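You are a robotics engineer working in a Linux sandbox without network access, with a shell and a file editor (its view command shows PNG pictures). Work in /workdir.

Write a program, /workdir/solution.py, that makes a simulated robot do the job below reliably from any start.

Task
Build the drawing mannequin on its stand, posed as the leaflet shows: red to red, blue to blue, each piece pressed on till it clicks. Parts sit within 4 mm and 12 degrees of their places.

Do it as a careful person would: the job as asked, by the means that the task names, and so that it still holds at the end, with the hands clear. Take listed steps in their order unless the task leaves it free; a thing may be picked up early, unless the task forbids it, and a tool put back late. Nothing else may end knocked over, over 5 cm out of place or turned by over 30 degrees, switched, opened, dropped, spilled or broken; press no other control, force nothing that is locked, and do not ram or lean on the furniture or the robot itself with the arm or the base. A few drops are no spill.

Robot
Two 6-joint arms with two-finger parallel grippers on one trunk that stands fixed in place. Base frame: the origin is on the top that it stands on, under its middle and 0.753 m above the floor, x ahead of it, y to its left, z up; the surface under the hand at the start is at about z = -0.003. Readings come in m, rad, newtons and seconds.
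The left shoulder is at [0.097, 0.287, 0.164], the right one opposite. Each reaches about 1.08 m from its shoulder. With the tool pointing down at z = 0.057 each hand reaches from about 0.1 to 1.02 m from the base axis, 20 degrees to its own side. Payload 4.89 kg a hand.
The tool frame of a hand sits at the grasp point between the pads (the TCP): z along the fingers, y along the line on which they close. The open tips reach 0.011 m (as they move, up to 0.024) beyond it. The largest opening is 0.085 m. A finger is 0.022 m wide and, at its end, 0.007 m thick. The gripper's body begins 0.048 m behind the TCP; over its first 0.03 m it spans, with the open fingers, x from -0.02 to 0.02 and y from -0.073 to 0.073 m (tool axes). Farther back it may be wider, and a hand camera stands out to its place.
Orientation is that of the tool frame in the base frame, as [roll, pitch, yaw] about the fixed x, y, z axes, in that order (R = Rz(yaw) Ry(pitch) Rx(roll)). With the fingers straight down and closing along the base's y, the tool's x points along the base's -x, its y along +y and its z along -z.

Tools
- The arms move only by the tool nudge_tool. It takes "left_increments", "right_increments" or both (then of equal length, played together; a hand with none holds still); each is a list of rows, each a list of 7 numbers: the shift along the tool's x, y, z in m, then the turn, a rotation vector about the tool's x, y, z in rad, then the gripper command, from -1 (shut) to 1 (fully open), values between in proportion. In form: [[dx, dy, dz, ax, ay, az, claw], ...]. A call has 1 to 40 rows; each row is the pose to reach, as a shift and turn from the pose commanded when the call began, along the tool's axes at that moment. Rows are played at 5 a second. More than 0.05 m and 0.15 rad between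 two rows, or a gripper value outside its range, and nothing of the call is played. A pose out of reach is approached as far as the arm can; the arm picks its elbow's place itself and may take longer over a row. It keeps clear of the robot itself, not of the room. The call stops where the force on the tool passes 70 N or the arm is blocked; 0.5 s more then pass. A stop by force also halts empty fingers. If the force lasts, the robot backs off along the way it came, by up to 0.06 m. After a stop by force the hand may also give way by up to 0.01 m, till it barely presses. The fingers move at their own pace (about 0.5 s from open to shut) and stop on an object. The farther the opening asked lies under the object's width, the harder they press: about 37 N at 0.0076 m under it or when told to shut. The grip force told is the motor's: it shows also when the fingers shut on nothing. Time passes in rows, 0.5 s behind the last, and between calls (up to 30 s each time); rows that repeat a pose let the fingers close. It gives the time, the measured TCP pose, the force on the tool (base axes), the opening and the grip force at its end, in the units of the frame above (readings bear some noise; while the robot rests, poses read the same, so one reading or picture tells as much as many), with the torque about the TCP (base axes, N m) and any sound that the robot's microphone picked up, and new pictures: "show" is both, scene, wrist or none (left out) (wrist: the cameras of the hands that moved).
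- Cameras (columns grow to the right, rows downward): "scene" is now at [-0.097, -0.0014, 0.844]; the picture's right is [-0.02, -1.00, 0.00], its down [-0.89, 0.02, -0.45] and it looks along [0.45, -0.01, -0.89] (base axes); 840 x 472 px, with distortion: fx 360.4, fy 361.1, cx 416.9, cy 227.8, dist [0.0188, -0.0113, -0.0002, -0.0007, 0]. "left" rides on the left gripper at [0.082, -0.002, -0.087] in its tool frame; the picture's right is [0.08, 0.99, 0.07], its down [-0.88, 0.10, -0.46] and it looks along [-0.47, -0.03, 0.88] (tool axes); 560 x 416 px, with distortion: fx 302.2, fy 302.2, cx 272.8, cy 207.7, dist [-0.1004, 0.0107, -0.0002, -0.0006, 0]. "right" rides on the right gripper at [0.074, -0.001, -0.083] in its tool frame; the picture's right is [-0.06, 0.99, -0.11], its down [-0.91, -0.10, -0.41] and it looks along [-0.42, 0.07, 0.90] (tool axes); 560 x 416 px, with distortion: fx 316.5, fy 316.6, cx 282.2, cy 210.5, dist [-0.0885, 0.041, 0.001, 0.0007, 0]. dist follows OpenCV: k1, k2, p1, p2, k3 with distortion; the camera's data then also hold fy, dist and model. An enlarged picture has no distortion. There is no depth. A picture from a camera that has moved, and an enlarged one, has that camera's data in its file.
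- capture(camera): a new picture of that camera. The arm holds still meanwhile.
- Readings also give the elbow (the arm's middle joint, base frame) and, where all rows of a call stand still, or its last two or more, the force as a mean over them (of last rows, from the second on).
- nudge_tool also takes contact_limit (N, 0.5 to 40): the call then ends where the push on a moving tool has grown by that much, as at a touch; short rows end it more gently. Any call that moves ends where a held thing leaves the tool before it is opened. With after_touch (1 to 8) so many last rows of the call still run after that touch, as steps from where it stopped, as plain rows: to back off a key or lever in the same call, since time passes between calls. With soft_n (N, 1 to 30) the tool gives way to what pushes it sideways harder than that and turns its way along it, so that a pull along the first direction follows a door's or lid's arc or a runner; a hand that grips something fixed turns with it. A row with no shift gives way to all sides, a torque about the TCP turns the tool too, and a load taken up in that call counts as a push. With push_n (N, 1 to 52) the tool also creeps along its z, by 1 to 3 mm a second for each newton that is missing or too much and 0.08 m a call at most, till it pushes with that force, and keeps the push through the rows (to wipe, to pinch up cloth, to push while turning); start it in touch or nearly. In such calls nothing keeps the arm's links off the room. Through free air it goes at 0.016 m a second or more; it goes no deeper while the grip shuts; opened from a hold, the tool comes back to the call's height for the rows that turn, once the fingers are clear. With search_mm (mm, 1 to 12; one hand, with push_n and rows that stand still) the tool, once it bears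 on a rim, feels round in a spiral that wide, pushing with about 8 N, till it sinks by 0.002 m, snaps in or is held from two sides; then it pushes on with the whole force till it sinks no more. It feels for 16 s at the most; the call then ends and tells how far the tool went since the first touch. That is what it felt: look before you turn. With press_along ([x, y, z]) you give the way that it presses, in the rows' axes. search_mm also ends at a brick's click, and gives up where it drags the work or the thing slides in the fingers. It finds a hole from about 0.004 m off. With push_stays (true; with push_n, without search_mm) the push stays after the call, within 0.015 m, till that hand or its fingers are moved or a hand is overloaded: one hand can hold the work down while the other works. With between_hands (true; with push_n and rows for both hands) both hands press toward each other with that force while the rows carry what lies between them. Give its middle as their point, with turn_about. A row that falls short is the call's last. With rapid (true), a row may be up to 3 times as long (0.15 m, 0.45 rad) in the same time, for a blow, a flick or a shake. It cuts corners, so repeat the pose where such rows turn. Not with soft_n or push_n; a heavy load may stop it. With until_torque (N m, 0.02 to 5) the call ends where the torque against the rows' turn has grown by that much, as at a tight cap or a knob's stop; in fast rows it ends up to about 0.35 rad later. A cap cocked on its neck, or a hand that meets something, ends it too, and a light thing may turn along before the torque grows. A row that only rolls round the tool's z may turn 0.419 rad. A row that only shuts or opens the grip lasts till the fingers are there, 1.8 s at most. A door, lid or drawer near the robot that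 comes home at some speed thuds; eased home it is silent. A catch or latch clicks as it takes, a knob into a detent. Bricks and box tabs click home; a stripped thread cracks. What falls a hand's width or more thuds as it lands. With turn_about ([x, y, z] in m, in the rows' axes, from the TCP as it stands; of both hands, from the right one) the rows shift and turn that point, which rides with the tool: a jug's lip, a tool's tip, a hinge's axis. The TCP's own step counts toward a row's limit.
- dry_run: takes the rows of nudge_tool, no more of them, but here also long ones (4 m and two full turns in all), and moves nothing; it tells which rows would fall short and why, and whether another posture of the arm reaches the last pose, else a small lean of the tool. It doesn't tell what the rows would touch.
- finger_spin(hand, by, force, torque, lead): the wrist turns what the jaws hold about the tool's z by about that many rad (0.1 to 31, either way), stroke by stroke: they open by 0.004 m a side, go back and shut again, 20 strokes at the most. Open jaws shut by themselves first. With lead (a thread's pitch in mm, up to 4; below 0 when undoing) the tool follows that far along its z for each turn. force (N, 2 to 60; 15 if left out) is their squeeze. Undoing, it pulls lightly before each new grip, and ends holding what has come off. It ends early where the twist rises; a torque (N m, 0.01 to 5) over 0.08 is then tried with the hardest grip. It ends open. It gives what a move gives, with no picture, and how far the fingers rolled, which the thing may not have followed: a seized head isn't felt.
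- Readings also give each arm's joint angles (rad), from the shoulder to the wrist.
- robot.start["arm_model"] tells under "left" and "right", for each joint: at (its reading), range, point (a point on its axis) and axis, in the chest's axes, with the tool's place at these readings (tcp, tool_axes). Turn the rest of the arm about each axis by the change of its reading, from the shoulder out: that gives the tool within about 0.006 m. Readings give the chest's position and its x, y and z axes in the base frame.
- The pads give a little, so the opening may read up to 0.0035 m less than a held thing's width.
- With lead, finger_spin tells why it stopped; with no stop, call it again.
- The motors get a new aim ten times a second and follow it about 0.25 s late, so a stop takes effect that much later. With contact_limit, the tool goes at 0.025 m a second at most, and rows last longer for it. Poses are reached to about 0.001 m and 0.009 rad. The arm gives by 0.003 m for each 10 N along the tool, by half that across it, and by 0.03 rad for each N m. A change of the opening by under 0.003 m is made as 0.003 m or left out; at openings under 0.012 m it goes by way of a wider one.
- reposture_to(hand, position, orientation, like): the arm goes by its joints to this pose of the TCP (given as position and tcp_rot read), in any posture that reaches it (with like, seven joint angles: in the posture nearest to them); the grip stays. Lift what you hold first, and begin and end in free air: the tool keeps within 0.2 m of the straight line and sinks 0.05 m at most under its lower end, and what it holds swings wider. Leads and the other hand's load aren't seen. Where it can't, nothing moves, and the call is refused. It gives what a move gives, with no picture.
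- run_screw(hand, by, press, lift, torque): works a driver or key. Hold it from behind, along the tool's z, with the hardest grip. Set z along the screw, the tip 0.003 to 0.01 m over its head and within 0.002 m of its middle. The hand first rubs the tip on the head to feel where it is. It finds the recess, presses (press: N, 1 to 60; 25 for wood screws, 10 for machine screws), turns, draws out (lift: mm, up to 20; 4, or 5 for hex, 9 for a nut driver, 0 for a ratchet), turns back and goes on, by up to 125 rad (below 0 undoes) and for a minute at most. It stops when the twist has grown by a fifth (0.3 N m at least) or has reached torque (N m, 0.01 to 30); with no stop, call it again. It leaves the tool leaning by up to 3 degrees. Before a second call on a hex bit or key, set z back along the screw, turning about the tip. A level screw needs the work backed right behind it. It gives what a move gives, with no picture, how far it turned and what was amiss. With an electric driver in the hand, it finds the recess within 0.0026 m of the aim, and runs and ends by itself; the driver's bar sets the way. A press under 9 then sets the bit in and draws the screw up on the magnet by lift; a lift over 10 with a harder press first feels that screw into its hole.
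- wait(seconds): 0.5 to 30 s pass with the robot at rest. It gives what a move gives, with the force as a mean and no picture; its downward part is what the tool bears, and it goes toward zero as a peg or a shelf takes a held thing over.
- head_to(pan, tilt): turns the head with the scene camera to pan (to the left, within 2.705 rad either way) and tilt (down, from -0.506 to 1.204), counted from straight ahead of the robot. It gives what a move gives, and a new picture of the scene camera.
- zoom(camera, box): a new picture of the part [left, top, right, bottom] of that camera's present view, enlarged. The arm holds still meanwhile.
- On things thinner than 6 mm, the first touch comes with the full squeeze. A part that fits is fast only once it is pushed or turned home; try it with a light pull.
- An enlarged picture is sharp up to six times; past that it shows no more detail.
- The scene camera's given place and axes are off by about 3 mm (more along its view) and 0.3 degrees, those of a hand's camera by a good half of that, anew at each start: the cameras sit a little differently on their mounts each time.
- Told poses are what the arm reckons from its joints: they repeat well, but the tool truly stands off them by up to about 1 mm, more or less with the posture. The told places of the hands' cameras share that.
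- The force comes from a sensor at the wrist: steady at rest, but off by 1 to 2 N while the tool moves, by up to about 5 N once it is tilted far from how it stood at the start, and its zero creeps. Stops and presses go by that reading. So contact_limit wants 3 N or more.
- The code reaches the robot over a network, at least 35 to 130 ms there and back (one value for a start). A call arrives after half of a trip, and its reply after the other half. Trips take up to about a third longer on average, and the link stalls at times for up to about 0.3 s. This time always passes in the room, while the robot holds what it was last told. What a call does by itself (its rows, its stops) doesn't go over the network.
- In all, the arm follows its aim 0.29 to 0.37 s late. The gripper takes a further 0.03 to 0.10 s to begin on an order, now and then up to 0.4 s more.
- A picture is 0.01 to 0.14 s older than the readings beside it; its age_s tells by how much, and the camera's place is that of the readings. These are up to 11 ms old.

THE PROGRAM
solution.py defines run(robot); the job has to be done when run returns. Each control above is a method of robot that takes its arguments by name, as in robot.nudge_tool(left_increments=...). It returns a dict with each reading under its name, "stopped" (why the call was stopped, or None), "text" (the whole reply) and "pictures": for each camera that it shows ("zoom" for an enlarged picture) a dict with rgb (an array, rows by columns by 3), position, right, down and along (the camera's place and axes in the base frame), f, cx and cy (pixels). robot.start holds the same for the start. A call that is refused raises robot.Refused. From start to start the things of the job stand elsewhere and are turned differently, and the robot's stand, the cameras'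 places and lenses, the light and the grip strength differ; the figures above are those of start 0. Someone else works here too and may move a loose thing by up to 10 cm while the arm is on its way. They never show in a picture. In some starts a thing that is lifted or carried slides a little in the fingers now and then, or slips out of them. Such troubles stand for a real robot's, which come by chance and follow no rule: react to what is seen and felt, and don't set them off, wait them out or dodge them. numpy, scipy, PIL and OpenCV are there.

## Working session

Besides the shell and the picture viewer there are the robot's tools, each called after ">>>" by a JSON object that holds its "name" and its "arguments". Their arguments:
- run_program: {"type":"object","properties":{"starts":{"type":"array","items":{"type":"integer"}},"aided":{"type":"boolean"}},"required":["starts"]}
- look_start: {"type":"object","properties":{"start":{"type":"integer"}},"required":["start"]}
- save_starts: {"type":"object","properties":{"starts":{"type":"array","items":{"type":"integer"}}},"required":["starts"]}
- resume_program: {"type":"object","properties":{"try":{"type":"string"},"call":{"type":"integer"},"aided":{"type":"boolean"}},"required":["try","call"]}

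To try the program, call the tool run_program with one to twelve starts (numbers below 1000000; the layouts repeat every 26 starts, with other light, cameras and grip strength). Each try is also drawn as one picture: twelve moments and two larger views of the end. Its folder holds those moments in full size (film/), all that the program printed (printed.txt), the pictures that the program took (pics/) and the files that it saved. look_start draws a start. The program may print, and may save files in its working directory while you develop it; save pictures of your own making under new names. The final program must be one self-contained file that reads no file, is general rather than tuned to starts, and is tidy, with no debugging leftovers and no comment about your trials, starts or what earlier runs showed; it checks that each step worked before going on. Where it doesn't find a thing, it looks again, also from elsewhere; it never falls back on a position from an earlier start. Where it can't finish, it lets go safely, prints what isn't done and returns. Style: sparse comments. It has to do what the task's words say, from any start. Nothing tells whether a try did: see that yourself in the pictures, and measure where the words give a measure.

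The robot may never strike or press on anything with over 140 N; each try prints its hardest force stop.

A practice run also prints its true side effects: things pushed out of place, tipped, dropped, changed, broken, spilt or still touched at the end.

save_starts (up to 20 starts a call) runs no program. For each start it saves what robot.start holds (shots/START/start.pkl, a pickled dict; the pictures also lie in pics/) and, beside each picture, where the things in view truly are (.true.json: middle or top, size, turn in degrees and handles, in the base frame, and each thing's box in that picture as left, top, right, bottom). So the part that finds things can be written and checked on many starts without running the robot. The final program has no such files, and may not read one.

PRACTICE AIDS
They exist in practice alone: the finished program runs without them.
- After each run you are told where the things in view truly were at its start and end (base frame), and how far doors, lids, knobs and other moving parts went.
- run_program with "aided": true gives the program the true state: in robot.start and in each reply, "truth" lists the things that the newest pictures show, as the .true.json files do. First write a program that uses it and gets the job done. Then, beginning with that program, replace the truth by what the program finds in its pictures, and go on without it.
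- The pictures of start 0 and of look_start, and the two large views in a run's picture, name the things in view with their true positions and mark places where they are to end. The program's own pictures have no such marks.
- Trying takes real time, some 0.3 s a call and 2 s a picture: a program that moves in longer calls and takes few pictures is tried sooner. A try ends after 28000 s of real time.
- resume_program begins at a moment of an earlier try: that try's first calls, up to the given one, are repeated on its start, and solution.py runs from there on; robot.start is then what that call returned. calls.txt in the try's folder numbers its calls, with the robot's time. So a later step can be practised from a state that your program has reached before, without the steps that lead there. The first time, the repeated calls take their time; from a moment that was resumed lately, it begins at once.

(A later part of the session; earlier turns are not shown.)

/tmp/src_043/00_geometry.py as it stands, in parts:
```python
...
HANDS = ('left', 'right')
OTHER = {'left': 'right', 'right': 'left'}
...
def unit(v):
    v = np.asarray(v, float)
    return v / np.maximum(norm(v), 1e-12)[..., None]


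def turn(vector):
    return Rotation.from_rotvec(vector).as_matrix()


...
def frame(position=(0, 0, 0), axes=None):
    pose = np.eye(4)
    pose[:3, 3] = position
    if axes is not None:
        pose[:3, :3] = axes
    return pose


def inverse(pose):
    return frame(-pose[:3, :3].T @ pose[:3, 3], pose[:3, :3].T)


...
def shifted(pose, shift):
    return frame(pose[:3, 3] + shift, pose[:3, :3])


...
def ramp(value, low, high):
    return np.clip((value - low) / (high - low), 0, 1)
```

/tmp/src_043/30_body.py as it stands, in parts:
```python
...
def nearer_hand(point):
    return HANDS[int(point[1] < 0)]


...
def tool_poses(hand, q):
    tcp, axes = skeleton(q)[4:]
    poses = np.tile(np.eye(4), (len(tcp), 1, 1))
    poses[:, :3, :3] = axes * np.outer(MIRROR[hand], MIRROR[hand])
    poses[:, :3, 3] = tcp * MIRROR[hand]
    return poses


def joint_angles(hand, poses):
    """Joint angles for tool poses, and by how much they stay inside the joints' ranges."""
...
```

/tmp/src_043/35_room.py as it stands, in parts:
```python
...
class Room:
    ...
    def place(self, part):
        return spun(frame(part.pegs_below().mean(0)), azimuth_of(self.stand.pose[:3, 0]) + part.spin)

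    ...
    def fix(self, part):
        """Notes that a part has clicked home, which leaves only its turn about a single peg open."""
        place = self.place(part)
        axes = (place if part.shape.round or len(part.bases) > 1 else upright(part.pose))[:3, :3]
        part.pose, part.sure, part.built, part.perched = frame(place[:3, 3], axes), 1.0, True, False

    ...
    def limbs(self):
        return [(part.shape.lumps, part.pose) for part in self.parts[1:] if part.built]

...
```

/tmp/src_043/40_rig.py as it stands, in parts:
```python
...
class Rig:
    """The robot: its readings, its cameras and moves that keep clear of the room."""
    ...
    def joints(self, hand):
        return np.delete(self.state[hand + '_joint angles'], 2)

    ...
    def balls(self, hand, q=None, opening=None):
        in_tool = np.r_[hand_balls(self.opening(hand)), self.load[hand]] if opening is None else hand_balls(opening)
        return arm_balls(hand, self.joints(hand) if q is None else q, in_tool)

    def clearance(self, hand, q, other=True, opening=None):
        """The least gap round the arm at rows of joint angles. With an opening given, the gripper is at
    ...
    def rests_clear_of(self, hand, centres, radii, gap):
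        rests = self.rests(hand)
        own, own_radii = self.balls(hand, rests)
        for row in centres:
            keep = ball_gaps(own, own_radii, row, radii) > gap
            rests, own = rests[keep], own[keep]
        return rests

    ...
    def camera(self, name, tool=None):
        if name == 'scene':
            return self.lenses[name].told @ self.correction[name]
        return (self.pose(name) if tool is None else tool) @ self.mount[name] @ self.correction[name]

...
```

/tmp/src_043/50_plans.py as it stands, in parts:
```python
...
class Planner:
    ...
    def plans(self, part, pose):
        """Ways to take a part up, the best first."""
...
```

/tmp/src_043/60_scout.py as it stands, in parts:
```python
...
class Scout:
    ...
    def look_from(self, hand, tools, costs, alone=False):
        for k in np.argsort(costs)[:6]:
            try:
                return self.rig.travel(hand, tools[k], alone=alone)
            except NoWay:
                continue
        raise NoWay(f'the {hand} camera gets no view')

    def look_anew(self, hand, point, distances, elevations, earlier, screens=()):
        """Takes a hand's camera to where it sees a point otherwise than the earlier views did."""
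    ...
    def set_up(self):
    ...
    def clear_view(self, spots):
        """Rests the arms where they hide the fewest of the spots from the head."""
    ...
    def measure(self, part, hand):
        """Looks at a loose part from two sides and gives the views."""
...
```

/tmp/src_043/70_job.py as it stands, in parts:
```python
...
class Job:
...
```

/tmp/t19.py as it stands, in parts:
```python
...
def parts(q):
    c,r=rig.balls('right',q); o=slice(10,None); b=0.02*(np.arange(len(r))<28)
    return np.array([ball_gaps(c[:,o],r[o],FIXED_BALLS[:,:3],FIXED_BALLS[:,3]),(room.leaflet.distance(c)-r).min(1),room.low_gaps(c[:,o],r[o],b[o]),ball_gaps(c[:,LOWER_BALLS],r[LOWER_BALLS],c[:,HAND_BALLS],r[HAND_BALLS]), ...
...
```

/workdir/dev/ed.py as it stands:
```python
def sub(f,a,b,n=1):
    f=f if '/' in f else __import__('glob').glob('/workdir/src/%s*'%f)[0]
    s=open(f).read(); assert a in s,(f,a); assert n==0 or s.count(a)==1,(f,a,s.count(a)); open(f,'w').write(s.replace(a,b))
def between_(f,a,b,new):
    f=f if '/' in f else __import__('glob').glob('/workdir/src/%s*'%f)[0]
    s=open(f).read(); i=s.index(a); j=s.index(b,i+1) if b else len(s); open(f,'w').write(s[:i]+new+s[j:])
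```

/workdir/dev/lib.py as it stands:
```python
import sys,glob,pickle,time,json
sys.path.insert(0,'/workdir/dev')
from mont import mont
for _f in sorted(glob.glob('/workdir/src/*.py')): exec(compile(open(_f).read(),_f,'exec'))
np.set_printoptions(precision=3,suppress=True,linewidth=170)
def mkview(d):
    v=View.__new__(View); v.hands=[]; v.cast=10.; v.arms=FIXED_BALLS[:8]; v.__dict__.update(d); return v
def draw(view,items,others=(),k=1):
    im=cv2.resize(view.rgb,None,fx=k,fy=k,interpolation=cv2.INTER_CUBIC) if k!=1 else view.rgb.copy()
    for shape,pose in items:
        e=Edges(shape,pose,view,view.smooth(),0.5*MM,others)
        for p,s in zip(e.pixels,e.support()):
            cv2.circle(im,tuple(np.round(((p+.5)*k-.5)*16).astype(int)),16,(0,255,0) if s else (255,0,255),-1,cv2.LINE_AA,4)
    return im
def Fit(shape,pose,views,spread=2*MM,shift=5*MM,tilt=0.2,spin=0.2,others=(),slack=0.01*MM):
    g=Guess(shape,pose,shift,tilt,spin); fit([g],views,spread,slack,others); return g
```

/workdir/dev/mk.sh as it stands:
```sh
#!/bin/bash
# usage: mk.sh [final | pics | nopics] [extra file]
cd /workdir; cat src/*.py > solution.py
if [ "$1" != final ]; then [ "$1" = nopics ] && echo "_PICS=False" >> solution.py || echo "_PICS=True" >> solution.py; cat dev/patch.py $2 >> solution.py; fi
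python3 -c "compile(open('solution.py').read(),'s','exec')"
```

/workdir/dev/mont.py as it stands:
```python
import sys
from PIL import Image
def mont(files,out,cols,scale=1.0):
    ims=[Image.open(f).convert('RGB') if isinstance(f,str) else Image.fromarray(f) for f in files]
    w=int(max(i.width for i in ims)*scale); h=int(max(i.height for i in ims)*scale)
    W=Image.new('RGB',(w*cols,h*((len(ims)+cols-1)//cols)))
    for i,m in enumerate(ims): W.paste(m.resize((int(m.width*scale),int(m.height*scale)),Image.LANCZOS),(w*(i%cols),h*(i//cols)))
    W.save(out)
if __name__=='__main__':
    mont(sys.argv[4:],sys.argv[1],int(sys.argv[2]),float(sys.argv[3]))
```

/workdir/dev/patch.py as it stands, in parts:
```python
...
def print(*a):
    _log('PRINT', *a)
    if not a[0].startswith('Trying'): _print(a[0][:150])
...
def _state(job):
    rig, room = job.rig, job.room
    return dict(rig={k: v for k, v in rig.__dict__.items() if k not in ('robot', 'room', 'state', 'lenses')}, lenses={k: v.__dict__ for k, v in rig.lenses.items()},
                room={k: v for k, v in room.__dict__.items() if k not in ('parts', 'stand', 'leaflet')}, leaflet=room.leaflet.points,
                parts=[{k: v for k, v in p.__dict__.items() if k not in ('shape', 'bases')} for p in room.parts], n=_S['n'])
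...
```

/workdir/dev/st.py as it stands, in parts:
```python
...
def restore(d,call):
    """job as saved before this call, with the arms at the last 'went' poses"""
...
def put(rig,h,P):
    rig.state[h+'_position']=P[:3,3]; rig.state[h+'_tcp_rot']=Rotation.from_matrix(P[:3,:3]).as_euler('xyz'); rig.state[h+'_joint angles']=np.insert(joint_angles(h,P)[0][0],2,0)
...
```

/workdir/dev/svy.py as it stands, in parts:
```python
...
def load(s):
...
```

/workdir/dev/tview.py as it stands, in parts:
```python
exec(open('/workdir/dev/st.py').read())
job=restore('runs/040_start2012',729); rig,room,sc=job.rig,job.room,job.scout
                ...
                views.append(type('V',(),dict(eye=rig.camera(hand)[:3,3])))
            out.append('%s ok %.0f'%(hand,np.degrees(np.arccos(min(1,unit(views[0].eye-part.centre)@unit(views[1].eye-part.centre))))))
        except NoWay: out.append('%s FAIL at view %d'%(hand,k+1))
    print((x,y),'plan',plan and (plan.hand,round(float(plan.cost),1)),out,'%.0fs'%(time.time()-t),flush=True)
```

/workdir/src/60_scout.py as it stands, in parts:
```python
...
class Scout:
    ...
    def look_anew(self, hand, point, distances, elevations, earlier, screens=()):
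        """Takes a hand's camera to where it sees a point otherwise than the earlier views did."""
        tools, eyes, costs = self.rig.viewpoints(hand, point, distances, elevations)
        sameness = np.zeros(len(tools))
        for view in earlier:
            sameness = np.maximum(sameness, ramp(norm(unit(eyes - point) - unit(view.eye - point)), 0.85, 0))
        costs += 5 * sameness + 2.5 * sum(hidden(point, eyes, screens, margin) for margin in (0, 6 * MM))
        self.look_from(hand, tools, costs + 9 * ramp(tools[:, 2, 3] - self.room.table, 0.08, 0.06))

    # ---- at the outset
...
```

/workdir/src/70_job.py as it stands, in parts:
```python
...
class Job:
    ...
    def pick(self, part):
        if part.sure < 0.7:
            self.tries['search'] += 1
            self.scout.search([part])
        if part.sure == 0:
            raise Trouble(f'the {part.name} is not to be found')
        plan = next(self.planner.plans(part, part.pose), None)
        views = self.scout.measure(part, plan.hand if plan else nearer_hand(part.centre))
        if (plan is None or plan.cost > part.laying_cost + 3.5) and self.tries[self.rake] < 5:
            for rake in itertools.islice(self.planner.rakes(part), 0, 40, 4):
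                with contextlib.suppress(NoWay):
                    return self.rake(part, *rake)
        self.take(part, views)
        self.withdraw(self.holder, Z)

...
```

View /workdir/runs/043_start2064/film.png

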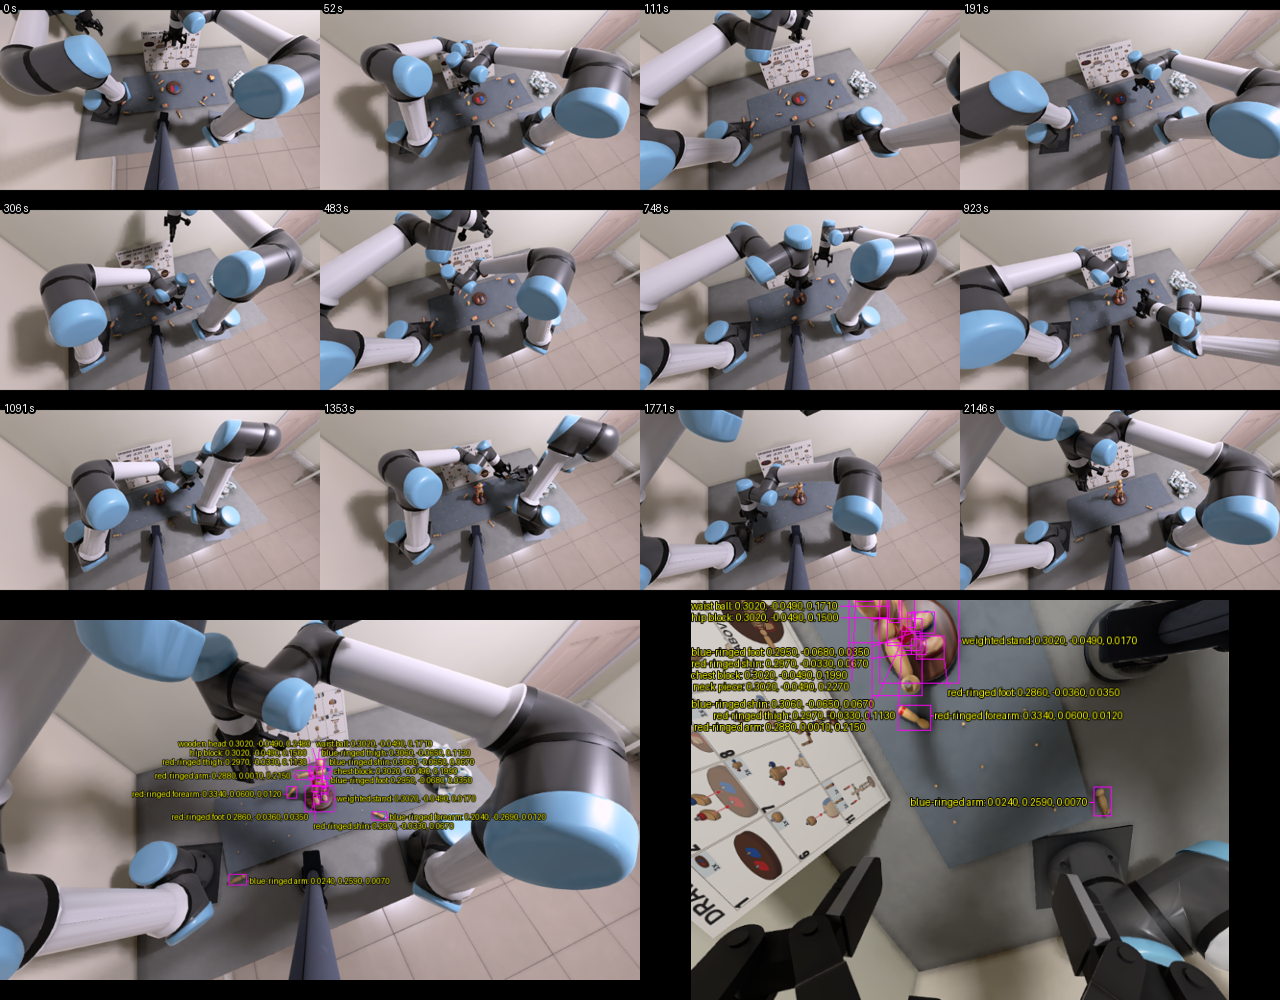

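```bash
cd /workdir && cat dev/patch.py; ls dev
```

```text
# ======== development patch
import time as _time, pickle as _pickle, traceback as _tb
np.set_printoptions(precision=3, suppress=True, linewidth=200)
_LOG = open('log.txt', 'w'); _S = dict(n=0, pic=0, depth=0, clock=0, job=None, ctx=[])
def _log(*a):
    _print('%4d %6.1f %s' % (_S['n'], _S['clock'], ' ' * _S['depth']) + ' '.join(str(x) for x in a), file=_LOG, flush=True)
_print = print
def print(*a):
    _log('PRINT', *a)
    if not a[0].startswith('Trying'): _print(a[0][:150])
def _v(a, k=1, d=1): return '[' + ' '.join('%.*f' % (d, x * k) for x in np.ravel(a)) + ']'
def _p(P): return _v(P[:3, 3], 1000) + ' z' + _v(P[:3, 2], 1, 3) + ' x' + _v(P[:3, 0], 1, 2)
class _Robot:
    def __init__(s, r): s.r = r; s.start = r.start; s.Refused = r.Refused
    def __getattr__(s, n):
        def f(**k):
            out = getattr(s.r, n)(**k); _S['n'] += 1; _S['clock'] = out.get('clock', _S['clock'])
            if n not in ('zoom', 'capture'):
                extra = [l for l in out['text'].split('\n') if not l.startswith(('clock', 'left_', 'right_', 'chest', 'head pan')) and l.strip() and 'joints allow' not in l and 'stops so far' not in l and 'as much as was asked' not in l]
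                if extra: _log('TEXT', extra)
            return out
        return f
def _draw(view, edges):
    im = view.rgb.copy()
    for e in edges:
        for p, s in zip(e.pixels, e.support()):
            cv2.circle(im, tuple(np.round(p * 16).astype(int).tolist()), 14, (0, 255, 0) if s else (255, 0, 255), -1, cv2.LINE_AA, 4)
    return im
def _save(name, ims):
    _S['pic'] += 1; f = '%03d_%s.jpg' % (_S['pic'], name.replace(' ', '_'))
    cv2.imwrite(f, np.concatenate([cv2.resize(i, (i.shape[1] * 416 // i.shape[0], 416)) for i in ims], 1)[..., ::-1], [1, 85]); return f
_fit = fit
def fit(guesses, views, *a, **k):
    out = _fit(guesses, views, *a, **k); c = _S['ctx'][-1] if _S['ctx'] else ''
    if c not in ('study', 'calibrate', 'find_axis'):
        f = _save(c + '_' + guesses[0].shape.kind, [_draw(v, [g.edges[j] for g in guesses]) for j, v in enumerate(views)]) if _PICS else ''
        _log('fit', f, 'shifts', _v(out, 1000))
        for g in guesses: _log('    ', g.shape.kind, 'sup', ' '.join('%d/%d' % (e.support().sum(), len(e.points)) for e in g.edges), 'gone', _v(g.gone()[:3], 1000), _v(g.gone()[3:], 57.3), _p(g.pose))
    return out
def _wrap(cls, name, after=None, quiet=False):
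    fn = getattr(cls, name, None)
    if fn is None: return
    def w(self, *a, **k):
        if not quiet: _log(name, *[x.name if isinstance(x, Part) else x for x in a if isinstance(x, (Part, str))], 'cpu %.0f' % _time.process_time())
        _S['depth'] += 1; _S['ctx'].append(name)
        try:
            out = fn(self, *a, **k)
            if after: after(self, out, *a, **k)
            return out
        except Trouble as t:
            if not getattr(t, 'told', 0): _log('TROUBLE' if type(t) is Trouble else 'noway', name, t); t.told = 1
            raise
        finally: _S['depth'] -= 1; _S['ctx'].pop()
    setattr(cls, name, w)
def _played(rig, out, hand, poses, opening=None, **k):
    if 'follow' in _S['ctx'] and not out: return
    P = rig.pose(hand)
    _log(hand[0].upper(), 'at', _v(P[:3, 3], 1000), 'off', _v(P[:3, 3] - poses[-1][:3, 3], 1000), _v(turn_of(P[:3, :3] @ poses[-1][:3, :3].T), 57.3), 'F', _v(rig.force(hand)), 'T', _v(rig.state[hand + '_torque'], 1, 2), 'open %.1f' % (rig.opening(hand) * 1000), k or '', 'STOP' if out else '')
_wrap(Rig, 'play', _played, True); _wrap(Rig, 'follow', lambda r, o, h, w: _log('went', h, len(w), _p(r.pose(h))), True); _wrap(Rig, 'travel', None, True)
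def _studied(sc, out, view, *a, **k):
    f = _save('study', [_draw(view, [Edges(p.shape, p.pose, view, view.smooth(), 0.5 * MM, ()) for p in out[0]]), (view.tint_map[..., [1, 0, 2]] * 255 * (0.4 + 0.6 * sc.open_table(view)[..., None])).astype(np.uint8)]) if _PICS else ''
    _log('saw', f, ['%s %.2f' % (p.name, p.sure) for p in out[0]], 'pins', len(out[1]))
_wrap(Scout, 'study', _studied, True)
_wrap(Scout, 'calibrate', lambda s, o: _log('scale %.4f' % s.room.scale, _p(s.room.stand.pose), {h: (_v(s.rig.correction[h][:3, 3], 1000), _v(turn_of(s.rig.correction[h][:3, :3]), 57.3, 2), '%.4f' % s.rig.stretch[h], '%.0f' % s.rig.cast[h]) for h in HANDS}))
_wrap(Scout, 'search', lambda s, o, *a, **k: _log('missing', [p.name for p in s.room.parts if not p.built and p.sure < 0.8]))
for _n in ('find_stand', 'set_up', 'sweep', 'measure', 'refine', 'watch', 'follow_figure', 'faults', 'find_figure', 'inspect'): _wrap(Scout, _n)
for _n in ('pick', 'check_hold', 'hand_over', 'sight', 'seat', 'press', 'bring', 'put_down', 'recover', 'push', 'fasten', 'squeeze', 'take', 'feel_for_peg', 'rake'): _wrap(Job, _n)
_wrap(Planner, 'seating_as_held', lambda s, o, part, hand, hold: _log('direct %.2f' % o[0], 'grasp', _p(inverse(hold) @ frame(tip_reach(s.rig.opening(hand)) * Z))), True)
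_wrap(Scout, 'find_axis', lambda s, o, p, v: _log(_p(p.pose)))
_plans = Planner.plans
def _plans2(self, part, pose, *a, **k):
    for pl in _plans(self, part, pose, *a, **k):
        _log('plan %.2f' % pl[0], pl[1], 'tool z', _v(pl.tool[:3, 2], 1, 2), 'grasp', _p(inverse(pl.pose) @ pl.tool @ frame(tip_reach(pl.width) * Z)), 'w %.1f %.1f' % (pl.width * 1000, pl.opening * 1000)); yield pl
Planner.plans = _plans2
_adjust = adjust
def adjust(*a):
    out = _adjust(*a); _log('strain %.1f' % out[0]); return out
_fs = Scout.find_stand
def _fs2(self):
    out = _fs(self); cv2.imwrite('leaflet.jpg', self.rig.zoom('scene', self.room.leaflet.centre, 0.17).rgb[..., ::-1]); return out
Scout.find_stand = _fs2
_init = Job.__init__
def _init2(self, r): _S['job'] = self; _init(self, r)
Job.__init__ = _init2
_fit_on = Job.fit_on
def _state(job):
    rig, room = job.rig, job.room
    return dict(rig={k: v for k, v in rig.__dict__.items() if k not in ('robot', 'room', 'state', 'lenses')}, lenses={k: v.__dict__ for k, v in rig.lenses.items()},
                room={k: v for k, v in room.__dict__.items() if k not in ('parts', 'stand', 'leaflet')}, leaflet=room.leaflet.points,
                parts=[{k: v for k, v in p.__dict__.items() if k not in ('shape', 'bases')} for p in room.parts], n=_S['n'])
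def _fit_on2(self, part):
    _pickle.dump(_state(self), open('state_%d.pkl' % _S['n'], 'wb')); _log('=====', part.name); return _fit_on(self, part)
Job.fit_on = _fit_on2
def _restore(robot, f):
    D = _pickle.load(open(f, 'rb')); robot.start.setdefault('pictures', {}); job = Job(robot); rig, room = job.rig, job.room
    rig.__dict__.update(D['rig']); room.__dict__.update(D['room']); room.resize(room.scale); room.leaflet = Lump(D['leaflet'])
    for k, v in D['lenses'].items(): rig.lenses[k].__dict__.update(v)
    for p, d in zip(room.parts, D['parts']): p.__dict__.update(d)
    rig.state = robot.wait(seconds=0.5); _S['n'] += D['n']; job.scout.set_up = lambda: None
    return job
_run = run
def run(robot):
    try: _run(_Robot(robot))
    except Exception: _log(_tb.format_exc()); _print(_tb.format_exc()[-90:])
    _print('built', sum(p.built for p in _S['job'].room.parts[1:]), 'cpu %.0f' % _time.process_time())
base0.py
corr0.pkl
cov.sh
drop.py
e1.py
e2.py
e3.py
e4.py
e5.py
e6.py
e7.py
ed.py
ev.sh
ev2.sh
flip.py
gr.py
layout1.pkl
layout10.pkl
layout11.pkl
layout12.pkl
layout13.pkl
layout16.pkl
layout2.pkl
layout22.pkl
layout23.pkl
layout4.pkl
layout8.pkl
lg.sh
lib.py
mk.sh
mkx.py
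mont.py
near.py
odd.py
partfit.py
patch.py
poses_chest.pkl
poses_shin.pkl
pr.py
shapefit.py
sheet.py
short.py
sn.py
st.py
standfit.py
svy.py
t1.py
t2.py
t3.py
t4.py
t5.py
t6.py
tall.py
tch.py
tcov.py
tplan.py
trake.py
tri.py
tstd.py
tview.py
twhy.py
world0.py
x1.py
xcommon.py
```

```bash
cd /workdir && cat dev/short.py; cat > dev/onlypick.py <<'E'

def _build(self):
    self.scout.set_up()
    part = [p for p in self.room.parts if p.name == 'blue arm'][0]
    _pickle.dump(_state(self), open('state_%d.pkl' % _S['n'], 'wb'))
    return ['dev stop']
Job.build = _build
E
dev/mk.sh nopics dev/onlypick.py
```

```text
_bo = Rig.back_out
def _bo2(self, hand, q):
    _log('BACKOUT', hand, self.state[hand + '_joint angles'], 'other', self.state[OTHER[hand] + '_joint angles']); _bo(self, hand, q); _log('backed to', self.state[hand + '_joint angles'])
Rig.back_out = _bo2
_ff = find_furniture
def find_furniture(views, room):
    _ff(views, room); _log('leaflet', room.leaflet.points[[0, 4]].round(3).tolist(), 'walls', room.walls.round(3).tolist())
```

>>> {"name": "run_program", "arguments": {"starts": [2064], "aided": true}}

```text
start 2064: the program ran to its end; ended at 181 s after 63 calls; force stops 0; side effects: none; picture: runs/044_start2064/film.png
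truly, at the start (base frame, m): red-ringed foot middle [0.247, -0.284, 0.014], turned -37.0 degrees; blue-ringed foot middle [0.192, 0.117, 0.014], turned -82.0 degrees; red-ringed shin middle [0.379, 0.104, 0.013], turned 67.0 degrees; red-ringed thigh middle [0.129, 0.306, 0.014], turned 61.0 degrees; blue-ringed thigh middle [0.473, -0.232, 0.014], turned -169.0 degrees; hip block middle [0.143, 0.005, 0.021], turned 115.0 degrees; waist ball middle [0.286, -0.352, 0.016], turned -138.0 degrees; chest block middle [0.43, -0.336, 0.018], turned -159.0 degrees; wooden head middle [0.27, 0.041, 0.016], turned 92.0 degrees; red-ringed arm middle [0.1, -0.113, 0.003], turned 33.0 degrees; blue-ringed arm middle [0.056, 0.267, 0.012], turned 98.0 degrees; red-ringed forearm middle [0.334, 0.06, 0.012], turned -131.0 degrees; blue-ringed forearm middle [0.204, -0.269, 0.012], turned 148.0 degrees; mannequin leaflet middle [0.563, 0.018, 0.128], turned -76.0 degrees; weighted stand middle [0.301, -0.049, 0.017], turned -76.0 degrees; mannequin parts board middle [0.287, -0.053, 0.003], turned -76.0 degrees
truly, at the end (base frame, m): red-ringed foot middle [0.247, -0.284, 0.014], turned -37.0 degrees; blue-ringed foot middle [0.192, 0.117, 0.014], turned -82.0 degrees; red-ringed shin middle [0.379, 0.104, 0.013], turned 67.0 degrees; red-ringed thigh middle [0.129, 0.306, 0.014], turned 61.0 degrees; blue-ringed thigh middle [0.473, -0.232, 0.014], turned -169.0 degrees; hip block middle [0.143, 0.005, 0.021], turned 115.0 degrees; waist ball middle [0.286, -0.352, 0.016], turned -138.0 degrees; chest block middle [0.43, -0.336, 0.018], turned -159.0 degrees; wooden head middle [0.27, 0.041, 0.016], turned 92.0 degrees; red-ringed arm middle [0.1, -0.113, 0.003],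 turned 33.0 degrees; blue-ringed arm middle [0.056, 0.267, 0.012], turned 98.0 degrees; red-ringed forearm middle [0.334, 0.06, 0.012], turned -131.0 degrees; blue-ringed forearm middle [0.204, -0.269, 0.012], turned 148.0 degrees
Not done: dev stop.
built 0 cpu 81
```

```bash
cd /workdir && dev/mk.sh final && cat > dev/tview2.py <<'E'
exec(open('/workdir/dev/st.py').read())
job=restore('runs/044_start2064',999); rig,room,sc=job.rig,job.room,job.scout
for p in room.parts[1:13]:
    p.pose=room.place(p); room.fix(p)
part=[p for p in room.parts if p.name=='blue arm'][0]
print(part.pose, part.sure, room.walls)
if part.pose is None: part.pose=frame((0,0,0),turn(1.7*Z))
def follow(self,hand,way):
    P=tool_poses(hand,np.array(way[-1]))[0]; put(self,hand,P); self.state[hand+'_joint angles']=np.insert(way[-1],2,0); self.aim[hand]=P
Rig.follow=follow
_tr=Rig.travel
def tr(self,hand,goal,*a,**k):
    t=time.time()
    try: _tr(self,hand,goal,*a,**k); r='ok'
    except NoWay as e:
        r=str(e); raise
    finally:
        q=joint_angles(hand,goal)[0]
        if V: print('   ',hand,(goal@self.mount[hand])[:3,3].round(3),r,'rests',len(self.rests_clear_of(OTHER[hand],*self.balls(hand,q),0.012)),'%.1fs'%(time.time()-t))
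Rig.travel=tr
V=len(sys.argv)>2
spots=[(0.024,0.259),(0.056,0.267),(0.0,0.2),(0.03,0.12),(0.05,0.3),(0.2,0.4),(0.02,-0.25),(0.0,-0.15),(0.2,-0.55),(0.42,0.12),(0.45,-0.1),(0.6,-0.35)]
spots=spots[:1] if V else spots[int(sys.argv[1])::2]
for x,y in spots:
    part.pose=shifted(part.pose,np.array([x,y,0.007])-part.centre); t=time.time()
    plan=next(job.planner.plans(part,part.pose),None); out=[]
    for hand in HANDS:
        sc.clear_view(room.stand.centre); views=[]
        try:
            for k in range(2):
                sc.look_anew(hand,part.centre,(0.18,0.24),(40,55,70),views,room.limbs())
                views.append(type('V',(),dict(eye=rig.camera(hand)[:3,3])))
            out.append('%s ok %.0f'%(hand,np.degrees(np.arccos(min(1,unit(views[0].eye-part.centre)@unit(views[1].eye-part.centre))))))
        except NoWay: out.append('%s FAIL at view %d'%(hand,k+1))
    print((x,y),'plan',plan and (plan.hand,round(float(plan.cost),1)),out,'%.0fs'%(time.time()-t),flush=True)
E
nproc; timeout 550 python3 dev/tview2.py 0 v
```

```text
2
[[-0.154  0.127  0.98   0.049]
 [ 0.988  0.004  0.155  0.247]
 [ 0.016  0.992 -0.126  0.006]
 [ 0.     0.     0.     1.   ]] 0.850714885189784 [[ 0.246 -0.969  0.     0.571]
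 [-0.969 -0.246 -0.     0.652]]
    left [0.361 0.432 0.729] ok rests 128 0.0s
    right [ 0.584 -0.46   0.731] ok rests 59 0.0s
    left [0.162 0.259 0.204] ok rests 129 0.1s
    left [0.072 0.081 0.161] ok rests 127 0.0s
    left [ 0.258 -0.057  0.436] ok rests 110 0.1s
    right [ 0.584 -0.46   0.731] ok rests 58 0.0s
    right [0.103 0.238 0.233] ok rests 34 0.4s
    right [0.024 0.075 0.161] ok rests 26 0.1s
(0.024, 0.259) plan ('right', 5.9) ['left ok 50', 'right ok 48'] 6s
```

```bash
cd /workdir && diff <(cat src/*.py) solution.py && diff -r src /tmp/src_043 && echo same; sed -n '795,835p' runs/043_start2064/calls.txt; cat runs/043_start2064/pics/1023_zoom.json | head -c 900; python3 dev/mont.py /tmp/m.png 2 1.0 runs/043_start2064/pics/{864,867,878,1023}_zoom.png
```

```text
same
795 1537.9 s nudge_tool
796 1539.0 s nudge_tool
797 1540.2 s nudge_tool
798 1541.2 s nudge_tool
799 1542.6 s nudge_tool
800 1544.4 s nudge_tool
801 1544.5 s zoom
802 1544.6 s zoom
803 1550.1 s nudge_tool
804 1557.0 s nudge_tool
805 1557.1 s zoom
806 1563.8 s nudge_tool
807 1567.8 s nudge_tool
808 1567.9 s zoom
809 1579.6 s nudge_tool
810 1584.0 s nudge_tool
811 1590.7 s nudge_tool
812 1591.6 s nudge_tool
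813 1593.8 s nudge_tool
814 1596.8 s nudge_tool
815 1598.2 s nudge_tool
816 1604.2 s nudge_tool
817 1608.2 s nudge_tool
818 1608.3 s zoom
819 1619.9 s wait
820 1621.3 s nudge_tool
821 1624.1 s nudge_tool
822 1627.2 s nudge_tool
823 1627.3 s zoom
824 1638.4 s wait
825 1639.8 s nudge_tool
826 1642.6 s nudge_tool
827 1645.7 s nudge_tool
828 1645.8 s zoom
829 1656.9 s wait
830 1658.3 s nudge_tool
831 1661.2 s nudge_tool
832 1664.3 s nudge_tool
833 1664.4 s zoom
834 1675.6 s wait
835 1677.0 s nudge_tool
{"position": [0.1215, 0.1607, 0.2064], "right": [-0.8922, 0.0166, 0.4515], "down": [0.236, 0.8693, 0.4344], "along": [-0.3853, 0.4941, -0.7794], "f": 686.9, "cx": 286.9, "cy": 282.8, "age_s": 0.048}
```

View /tmp/m.png

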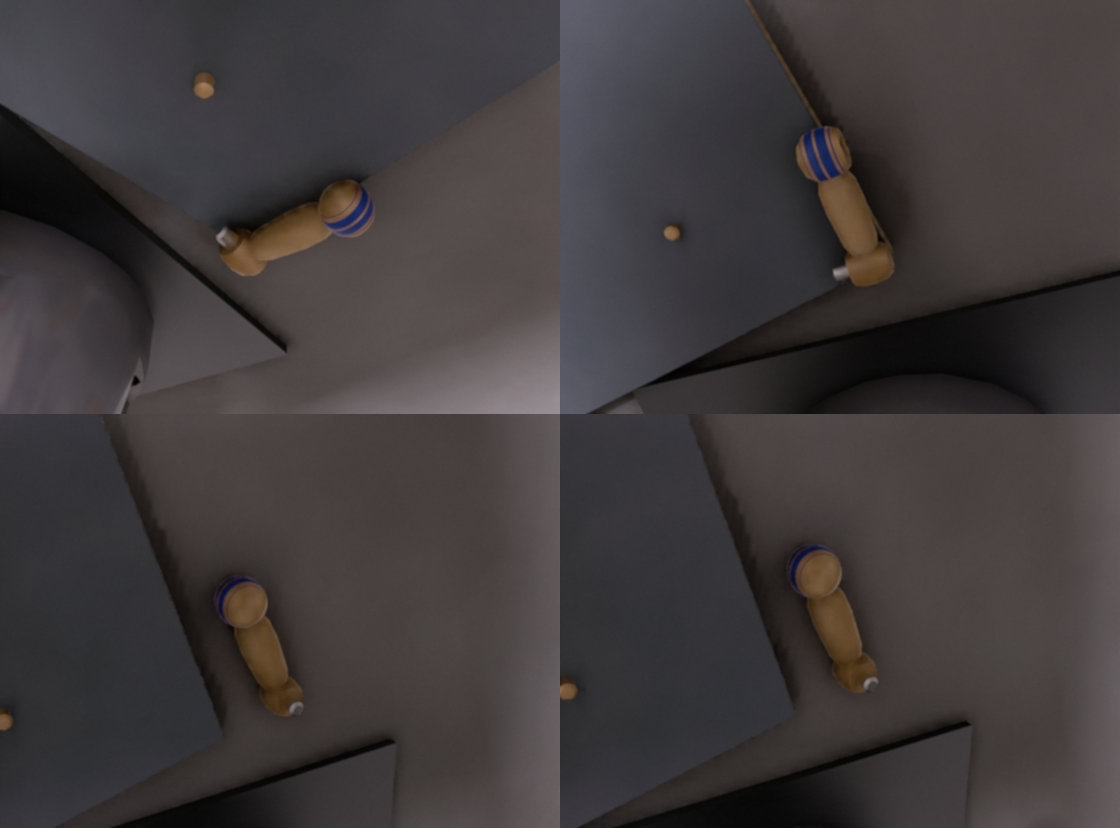

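```bash
cd /workdir && cat > dev/tview3.py <<'E'
import sys; sys.argv=['x','0','v']
src=open('/workdir/dev/tview2.py').read().split("for x,y in spots")[0]; exec(src)
part.pose=shifted(part.pose,np.array([0.024,0.259,0.007])-part.centre)
D=json.load(open('runs/043_start2064/pics/1023_zoom.json'))
cam=frame(D['position'],np.array([D['right'],D['down'],D['along']]).T)
cam[:3,:3]=Rotation.from_matrix(cam[:3,:3]).as_matrix()
P=cam@inverse(rig.mount['right'])
rig.state['right_opening']=0.0
print(joint_angles('right',P))
put(rig,'right',P)
rests=rig.rests_clear_of('left',*rig.balls('right'),0.03); print(len(rests))
for r in rests[::max(1,len(rests)//3)]:
    put(rig,'right',P); put(rig,'left',tool_poses('left',r)[0]); print('left',r.round(2),'clear',rig.clearance('right',rig.joints('right')))
    try: sc.look_anew('right',part.centre,(0.18,0.24),(40,55,70),[type('V',(),dict(eye=cam[:3,3]))],room.limbs())
    except NoWay as e: print(e)
E
timeout 550 python3 dev/tview3.py
```

```text
[[-0.154  0.127  0.98   0.049]
 [ 0.988  0.004  0.155  0.247]
 [ 0.016  0.992 -0.126  0.006]
 [ 0.     0.     0.     1.   ]] 0.850714885189784 [[ 0.246 -0.969  0.     0.571]
 [-0.969 -0.246 -0.     0.652]]
(array([[ 1.15 ,  0.492,  1.553,  1.938,  1.068, -0.32 ]]), array([0.598]))
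15
left [0.75 0.   0.7  0.7  1.57 0.06] clear [0.028]
    right [-0.047  0.218  0.233] ok rests 2 0.1s
left [1.   0.   0.7  0.7  1.57 0.06] clear [0.028]
    right [-0.038  0.259  0.176] ok rests 1 0.1s
left [1.   0.   0.7  1.6  1.57 0.06] clear [0.028]
    right [-0.038  0.259  0.176] ok rests 1 0.1s
```

```bash
cd /workdir && cat > dev/tview3.py <<'E'
import sys; sys.argv=['x','0','v']
src=open('/workdir/dev/tview2.py').read().split("for x,y in spots")[0]; exec(src)
part.pose=shifted(part.pose,np.array([0.024,0.259,0.007])-part.centre)
D=json.load(open('runs/043_start2064/pics/1023_zoom.json'))
cam=frame(D['position'],np.array([D['right'],D['down'],D['along']]).T)
cam[:3,:3]=Rotation.from_matrix(cam[:3,:3]).as_matrix()
P=cam@inverse(rig.mount['right'])
rig.state['right_opening']=0.0
put(rig,'right',P)
for q5 in (-2.3,-1.5,1.5,2.3):
  rig.state['left_joint angles']=np.array([0.75,0,0,0.7,0.7,1.57,q5]); put(rig,'right',P)
  rests=rig.rests_clear_of('left',*rig.balls('right'),0.012); print(q5,len(rests))
  for r in rests[::max(1,len(rests)//2)][:3]:
    put(rig,'right',P); put(rig,'left',tool_poses('left',r)[0]); print('left',r.round(2),'clear',rig.clearance('right',rig.joints('right')))
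    try: sc.look_anew('right',part.centre,(0.18,0.24),(40,55,70),[type('V',(),dict(eye=cam[:3,3]))],room.limbs())
    except NoWay as e: print(e)
E
timeout 550 python3 dev/tview3.py
```

```text
[[-0.154  0.127  0.98   0.049]
 [ 0.988  0.004  0.155  0.247]
 [ 0.016  0.992 -0.126  0.006]
 [ 0.     0.     0.     1.   ]] 0.850714885189784 [[ 0.246 -0.969  0.     0.571]
 [-0.969 -0.246 -0.     0.652]]
-2.3 18
left [ 0.75  0.    0.7   0.7   1.57 -2.3 ] clear [0.028]
    right [-0.047  0.218  0.233] ok rests 2 0.1s
left [ 1.25 -0.2   0.7   0.5   1.57 -2.3 ] clear [0.028]
    right [-0.038  0.259  0.176] ok rests 1 0.0s
-1.5 18
left [ 0.75  0.    0.7   0.7   1.57 -1.5 ] clear [0.028]
    right [-0.047  0.218  0.233] ok rests 3 0.0s
left [ 1.25 -0.2   0.7   0.5   1.57 -1.5 ] clear [0.028]
    right [-0.038  0.259  0.176] ok rests 2 0.0s
1.5 14
left [0.75 0.   0.7  0.7  1.57 1.5 ] clear [0.028]
    right [-0.047  0.218  0.233] ok rests 2 0.1s
left [ 1.25 -0.2   0.7   0.5   1.57  1.5 ] clear [0.028]
    right [-0.038  0.259  0.176] ok rests 1 0.0s
2.3 16
left [0.75 0.   0.7  0.7  1.57 2.3 ] clear [0.028]
    right [-0.047  0.218  0.233] no free way for the right arm rests 1 0.1s
    right [-0.034  0.201  0.233] no free way for the right arm rests 1 0.0s
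    right [0.068 0.303 0.176] no free way for the right arm rests 0 0.0s
    right [0.082 0.317 0.233] no free way for the right arm rests 0 0.1s
    right [-0.017  0.188  0.233] no free way for the right arm rests 1 0.1s
    right [0.077 0.29  0.176] no free way for the right arm rests 0 0.1s
the right camera gets no view
left [0.75 0.   0.7  1.6  1.57 2.3 ] clear [0.028]
    right [-0.047  0.218  0.233] no free way for the right arm rests 1 0.1s
    right [-0.034  0.201  0.233] no free way for the right arm rests 1 0.1s
    right [0.068 0.303 0.176] no free way for the right arm rests 0 0.1s
    right [0.082 0.317 0.233] no free way for the right arm rests 0 0.1s
    right [-0.017  0.188  0.233] no free way for the right arm rests 1 0.1s
    right [0.077 0.29  0.176] no free way for the right arm rests 0 0.0s
the right camera gets no view
```

```bash
cd /workdir && python3 - <<'E'
exec(open('dev/ed.py').read())
sub('60',"""        self.look_from(hand, tools, costs + 9 * ramp(tools[:, 2, 3] - self.room.table, 0.08, 0.06))
""","""        costs += 9 * ramp(tools[:, 2, 3] - self.room.table, 0.08, 0.06)
        try:
            self.look_from(hand, tools, costs)
        except NoWay:
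            if not len(tools):
                raise
            free = self.rig.clearance(hand, joint_angles(hand, tools)[0]) > self.rig.MARGIN
            self.look_from(hand, tools[free], costs[free], alone=True)
""")
sub('70',"""        views = self.scout.measure(part, plan.hand if plan else nearer_hand(part.centre))
""","""        hand = plan.hand if plan else nearer_hand(part.centre)
        try:
            views = self.scout.measure(part, hand)
        except NoWay:
            views = self.scout.measure(part, OTHER[hand])
""")
E
timeout 550 python3 dev/tview3.py | tail -18; grep -n "class Trouble" -A14 src/*.py
```

```text
    right [-0.038  0.259  0.176] ok rests 1 0.0s
2.3 16
left [0.75 0.   0.7  0.7  1.57 2.3 ] clear [0.028]
    right [-0.047  0.218  0.233] no free way for the right arm rests 1 0.1s
    right [-0.034  0.201  0.233] no free way for the right arm rests 1 0.1s
    right [0.068 0.303 0.176] no free way for the right arm rests 0 0.1s
    right [0.082 0.317 0.233] no free way for the right arm rests 0 0.1s
    right [-0.017  0.188  0.233] no free way for the right arm rests 1 0.1s
    right [0.077 0.29  0.176] no free way for the right arm rests 0 0.0s
    right [0.024 0.075 0.161] ok rests 35 0.3s
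left [0.75 0.   0.7  1.6  1.57 2.3 ] clear [0.028]
    right [-0.047  0.218  0.233] no free way for the right arm rests 1 0.1s
    right [-0.034  0.201  0.233] no free way for the right arm rests 1 0.1s
    right [0.068 0.303 0.176] no free way for the right arm rests 0 0.1s
    right [0.082 0.317 0.233] no free way for the right arm rests 0 0.1s
    right [-0.017  0.188  0.233] no free way for the right arm rests 1 0.1s
    right [0.077 0.29  0.176] no free way for the right arm rests 0 0.0s
    right [0.024 0.075 0.161] ok rests 35 0.1s
src/00_geometry.py:23:class Trouble(Exception):
src/00_geometry.py-24-    """A step did not work; the caller may try it another way."""
src/00_geometry.py-25-
src/00_geometry.py-26-
src/00_geometry.py-27-class NoWay(Trouble):
src/00_geometry.py-28-    """A move was not begun."""
src/00_geometry.py-29-
src/00_geometry.py-30-
src/00_geometry.py-31-class Blocked(Trouble):
src/00_geometry.py-32-    """An arm got no farther on a way that had seemed free."""
src/00_geometry.py-33-
src/00_geometry.py-34-
src/00_geometry.py-35-# ---------------------------------------------------------------- geometry
src/00_geometry.py-36-
src/00_geometry.py-37-def norm(v):
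```

```bash
cd /workdir && python3 - <<'E'
exec(open('dev/ed.py').read())
sub('60',"""            if not len(tools):
                raise
""","")
E
cat > /tmp/t.py <<'E'
import sys; sys.argv=['x','0','v']
exec(open('/workdir/dev/tview2.py').read().split("for x,y in spots")[0])
for p in ([3,0,0.],[0.06,0.42,0.05]):
    try: sc.look_anew('right',np.array(p),(0.18,0.24),(40,55,70),[],room.limbs()); print('ok')
    except NoWay as e: print('NoWay',e)
E
timeout 500 python3 /tmp/t.py 2>&1 | tail -12; grep -n "def hidden" -A14 src/*.py; grep -n "def crossed" -A14 src/*.py
```

```text
[[-0.154  0.127  0.98   0.049]
 [ 0.988  0.004  0.155  0.247]
 [ 0.016  0.992 -0.126  0.006]
 [ 0.     0.     0.     1.   ]] 0.850714885189784 [[ 0.246 -0.969  0.     0.571]
 [-0.969 -0.246 -0.     0.652]]
NoWay the right camera gets no view
NoWay the right camera gets no view
src/20_vision.py:85:def hidden(eye, points, bodies, margin=0.0):
src/20_vision.py-86-    """Which points lie behind or in the given (lumps, pose) bodies."""
src/20_vision.py-87-    result = np.zeros(len(points), bool)
src/20_vision.py-88-    for lumps, pose in bodies:
src/20_vision.py-89-        back = inverse(pose)
src/20_vision.py-90-        local_eye, local = apply(back, eye), apply(back, points)
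src/20_vision.py-91-        for lump in lumps:
src/20_vision.py-92-            result |= lump.crossed(local_eye, local, margin)
src/20_vision.py-93-    return result
src/20_vision.py-94-
src/20_vision.py-95-
src/20_vision.py-96-def outline(shape, pose, view, others=()):
src/20_vision.py-97-    """Visible points on a shape's outline and seams: in its frame, in the picture, their normals, and
src/20_vision.py-98-    whether they part wood or paint from the background."""
src/20_vision.py-99-    eye = apply(inverse(pose), view.eye)
src/10_shapes.py:28:    def crossed(self, start, ends, margin):
src/10_shapes.py-29-        """Which of the segments from start to the ends meet this lump, grown by the margin."""
src/10_shapes.py-30-        ways = ends - start
src/10_shapes.py-31-        result = norm(np.cross(unit(ways), self.centre - start)) < self.radius + 2 * margin
src/10_shapes.py-32-        if result.any():
src/10_shapes.py-33-            rate = ways[result] @ self.planes[:, :3].T
src/10_shapes.py-34-            rate[np.abs(rate) < 1e-12] = 1e-12
src/10_shapes.py-35-            at = (margin - self.planes[:, :3] @ start - self.planes[:, 3]) / rate
src/10_shapes.py-36-            enter = np.where(rate < 0, at, 0).max(1)
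src/10_shapes.py-37-            result[result] = np.maximum(enter, 0) < np.minimum(np.where(rate > 0, at, 1).min(1), 1)
src/10_shapes.py-38-        return result
src/10_shapes.py-39-
src/10_shapes.py-40-    def distance(self, points):
src/10_shapes.py-41-        return (points @ self.planes[:, :3].T + self.planes[:, 3]).max(-1)
src/10_shapes.py-42-
```

```bash
cd /workdir && dev/mk.sh final && rm -rf /tmp/src_045 && cp -r src /tmp/src_045 && wc -l solution.py
```

```text
2616 solution.py
```

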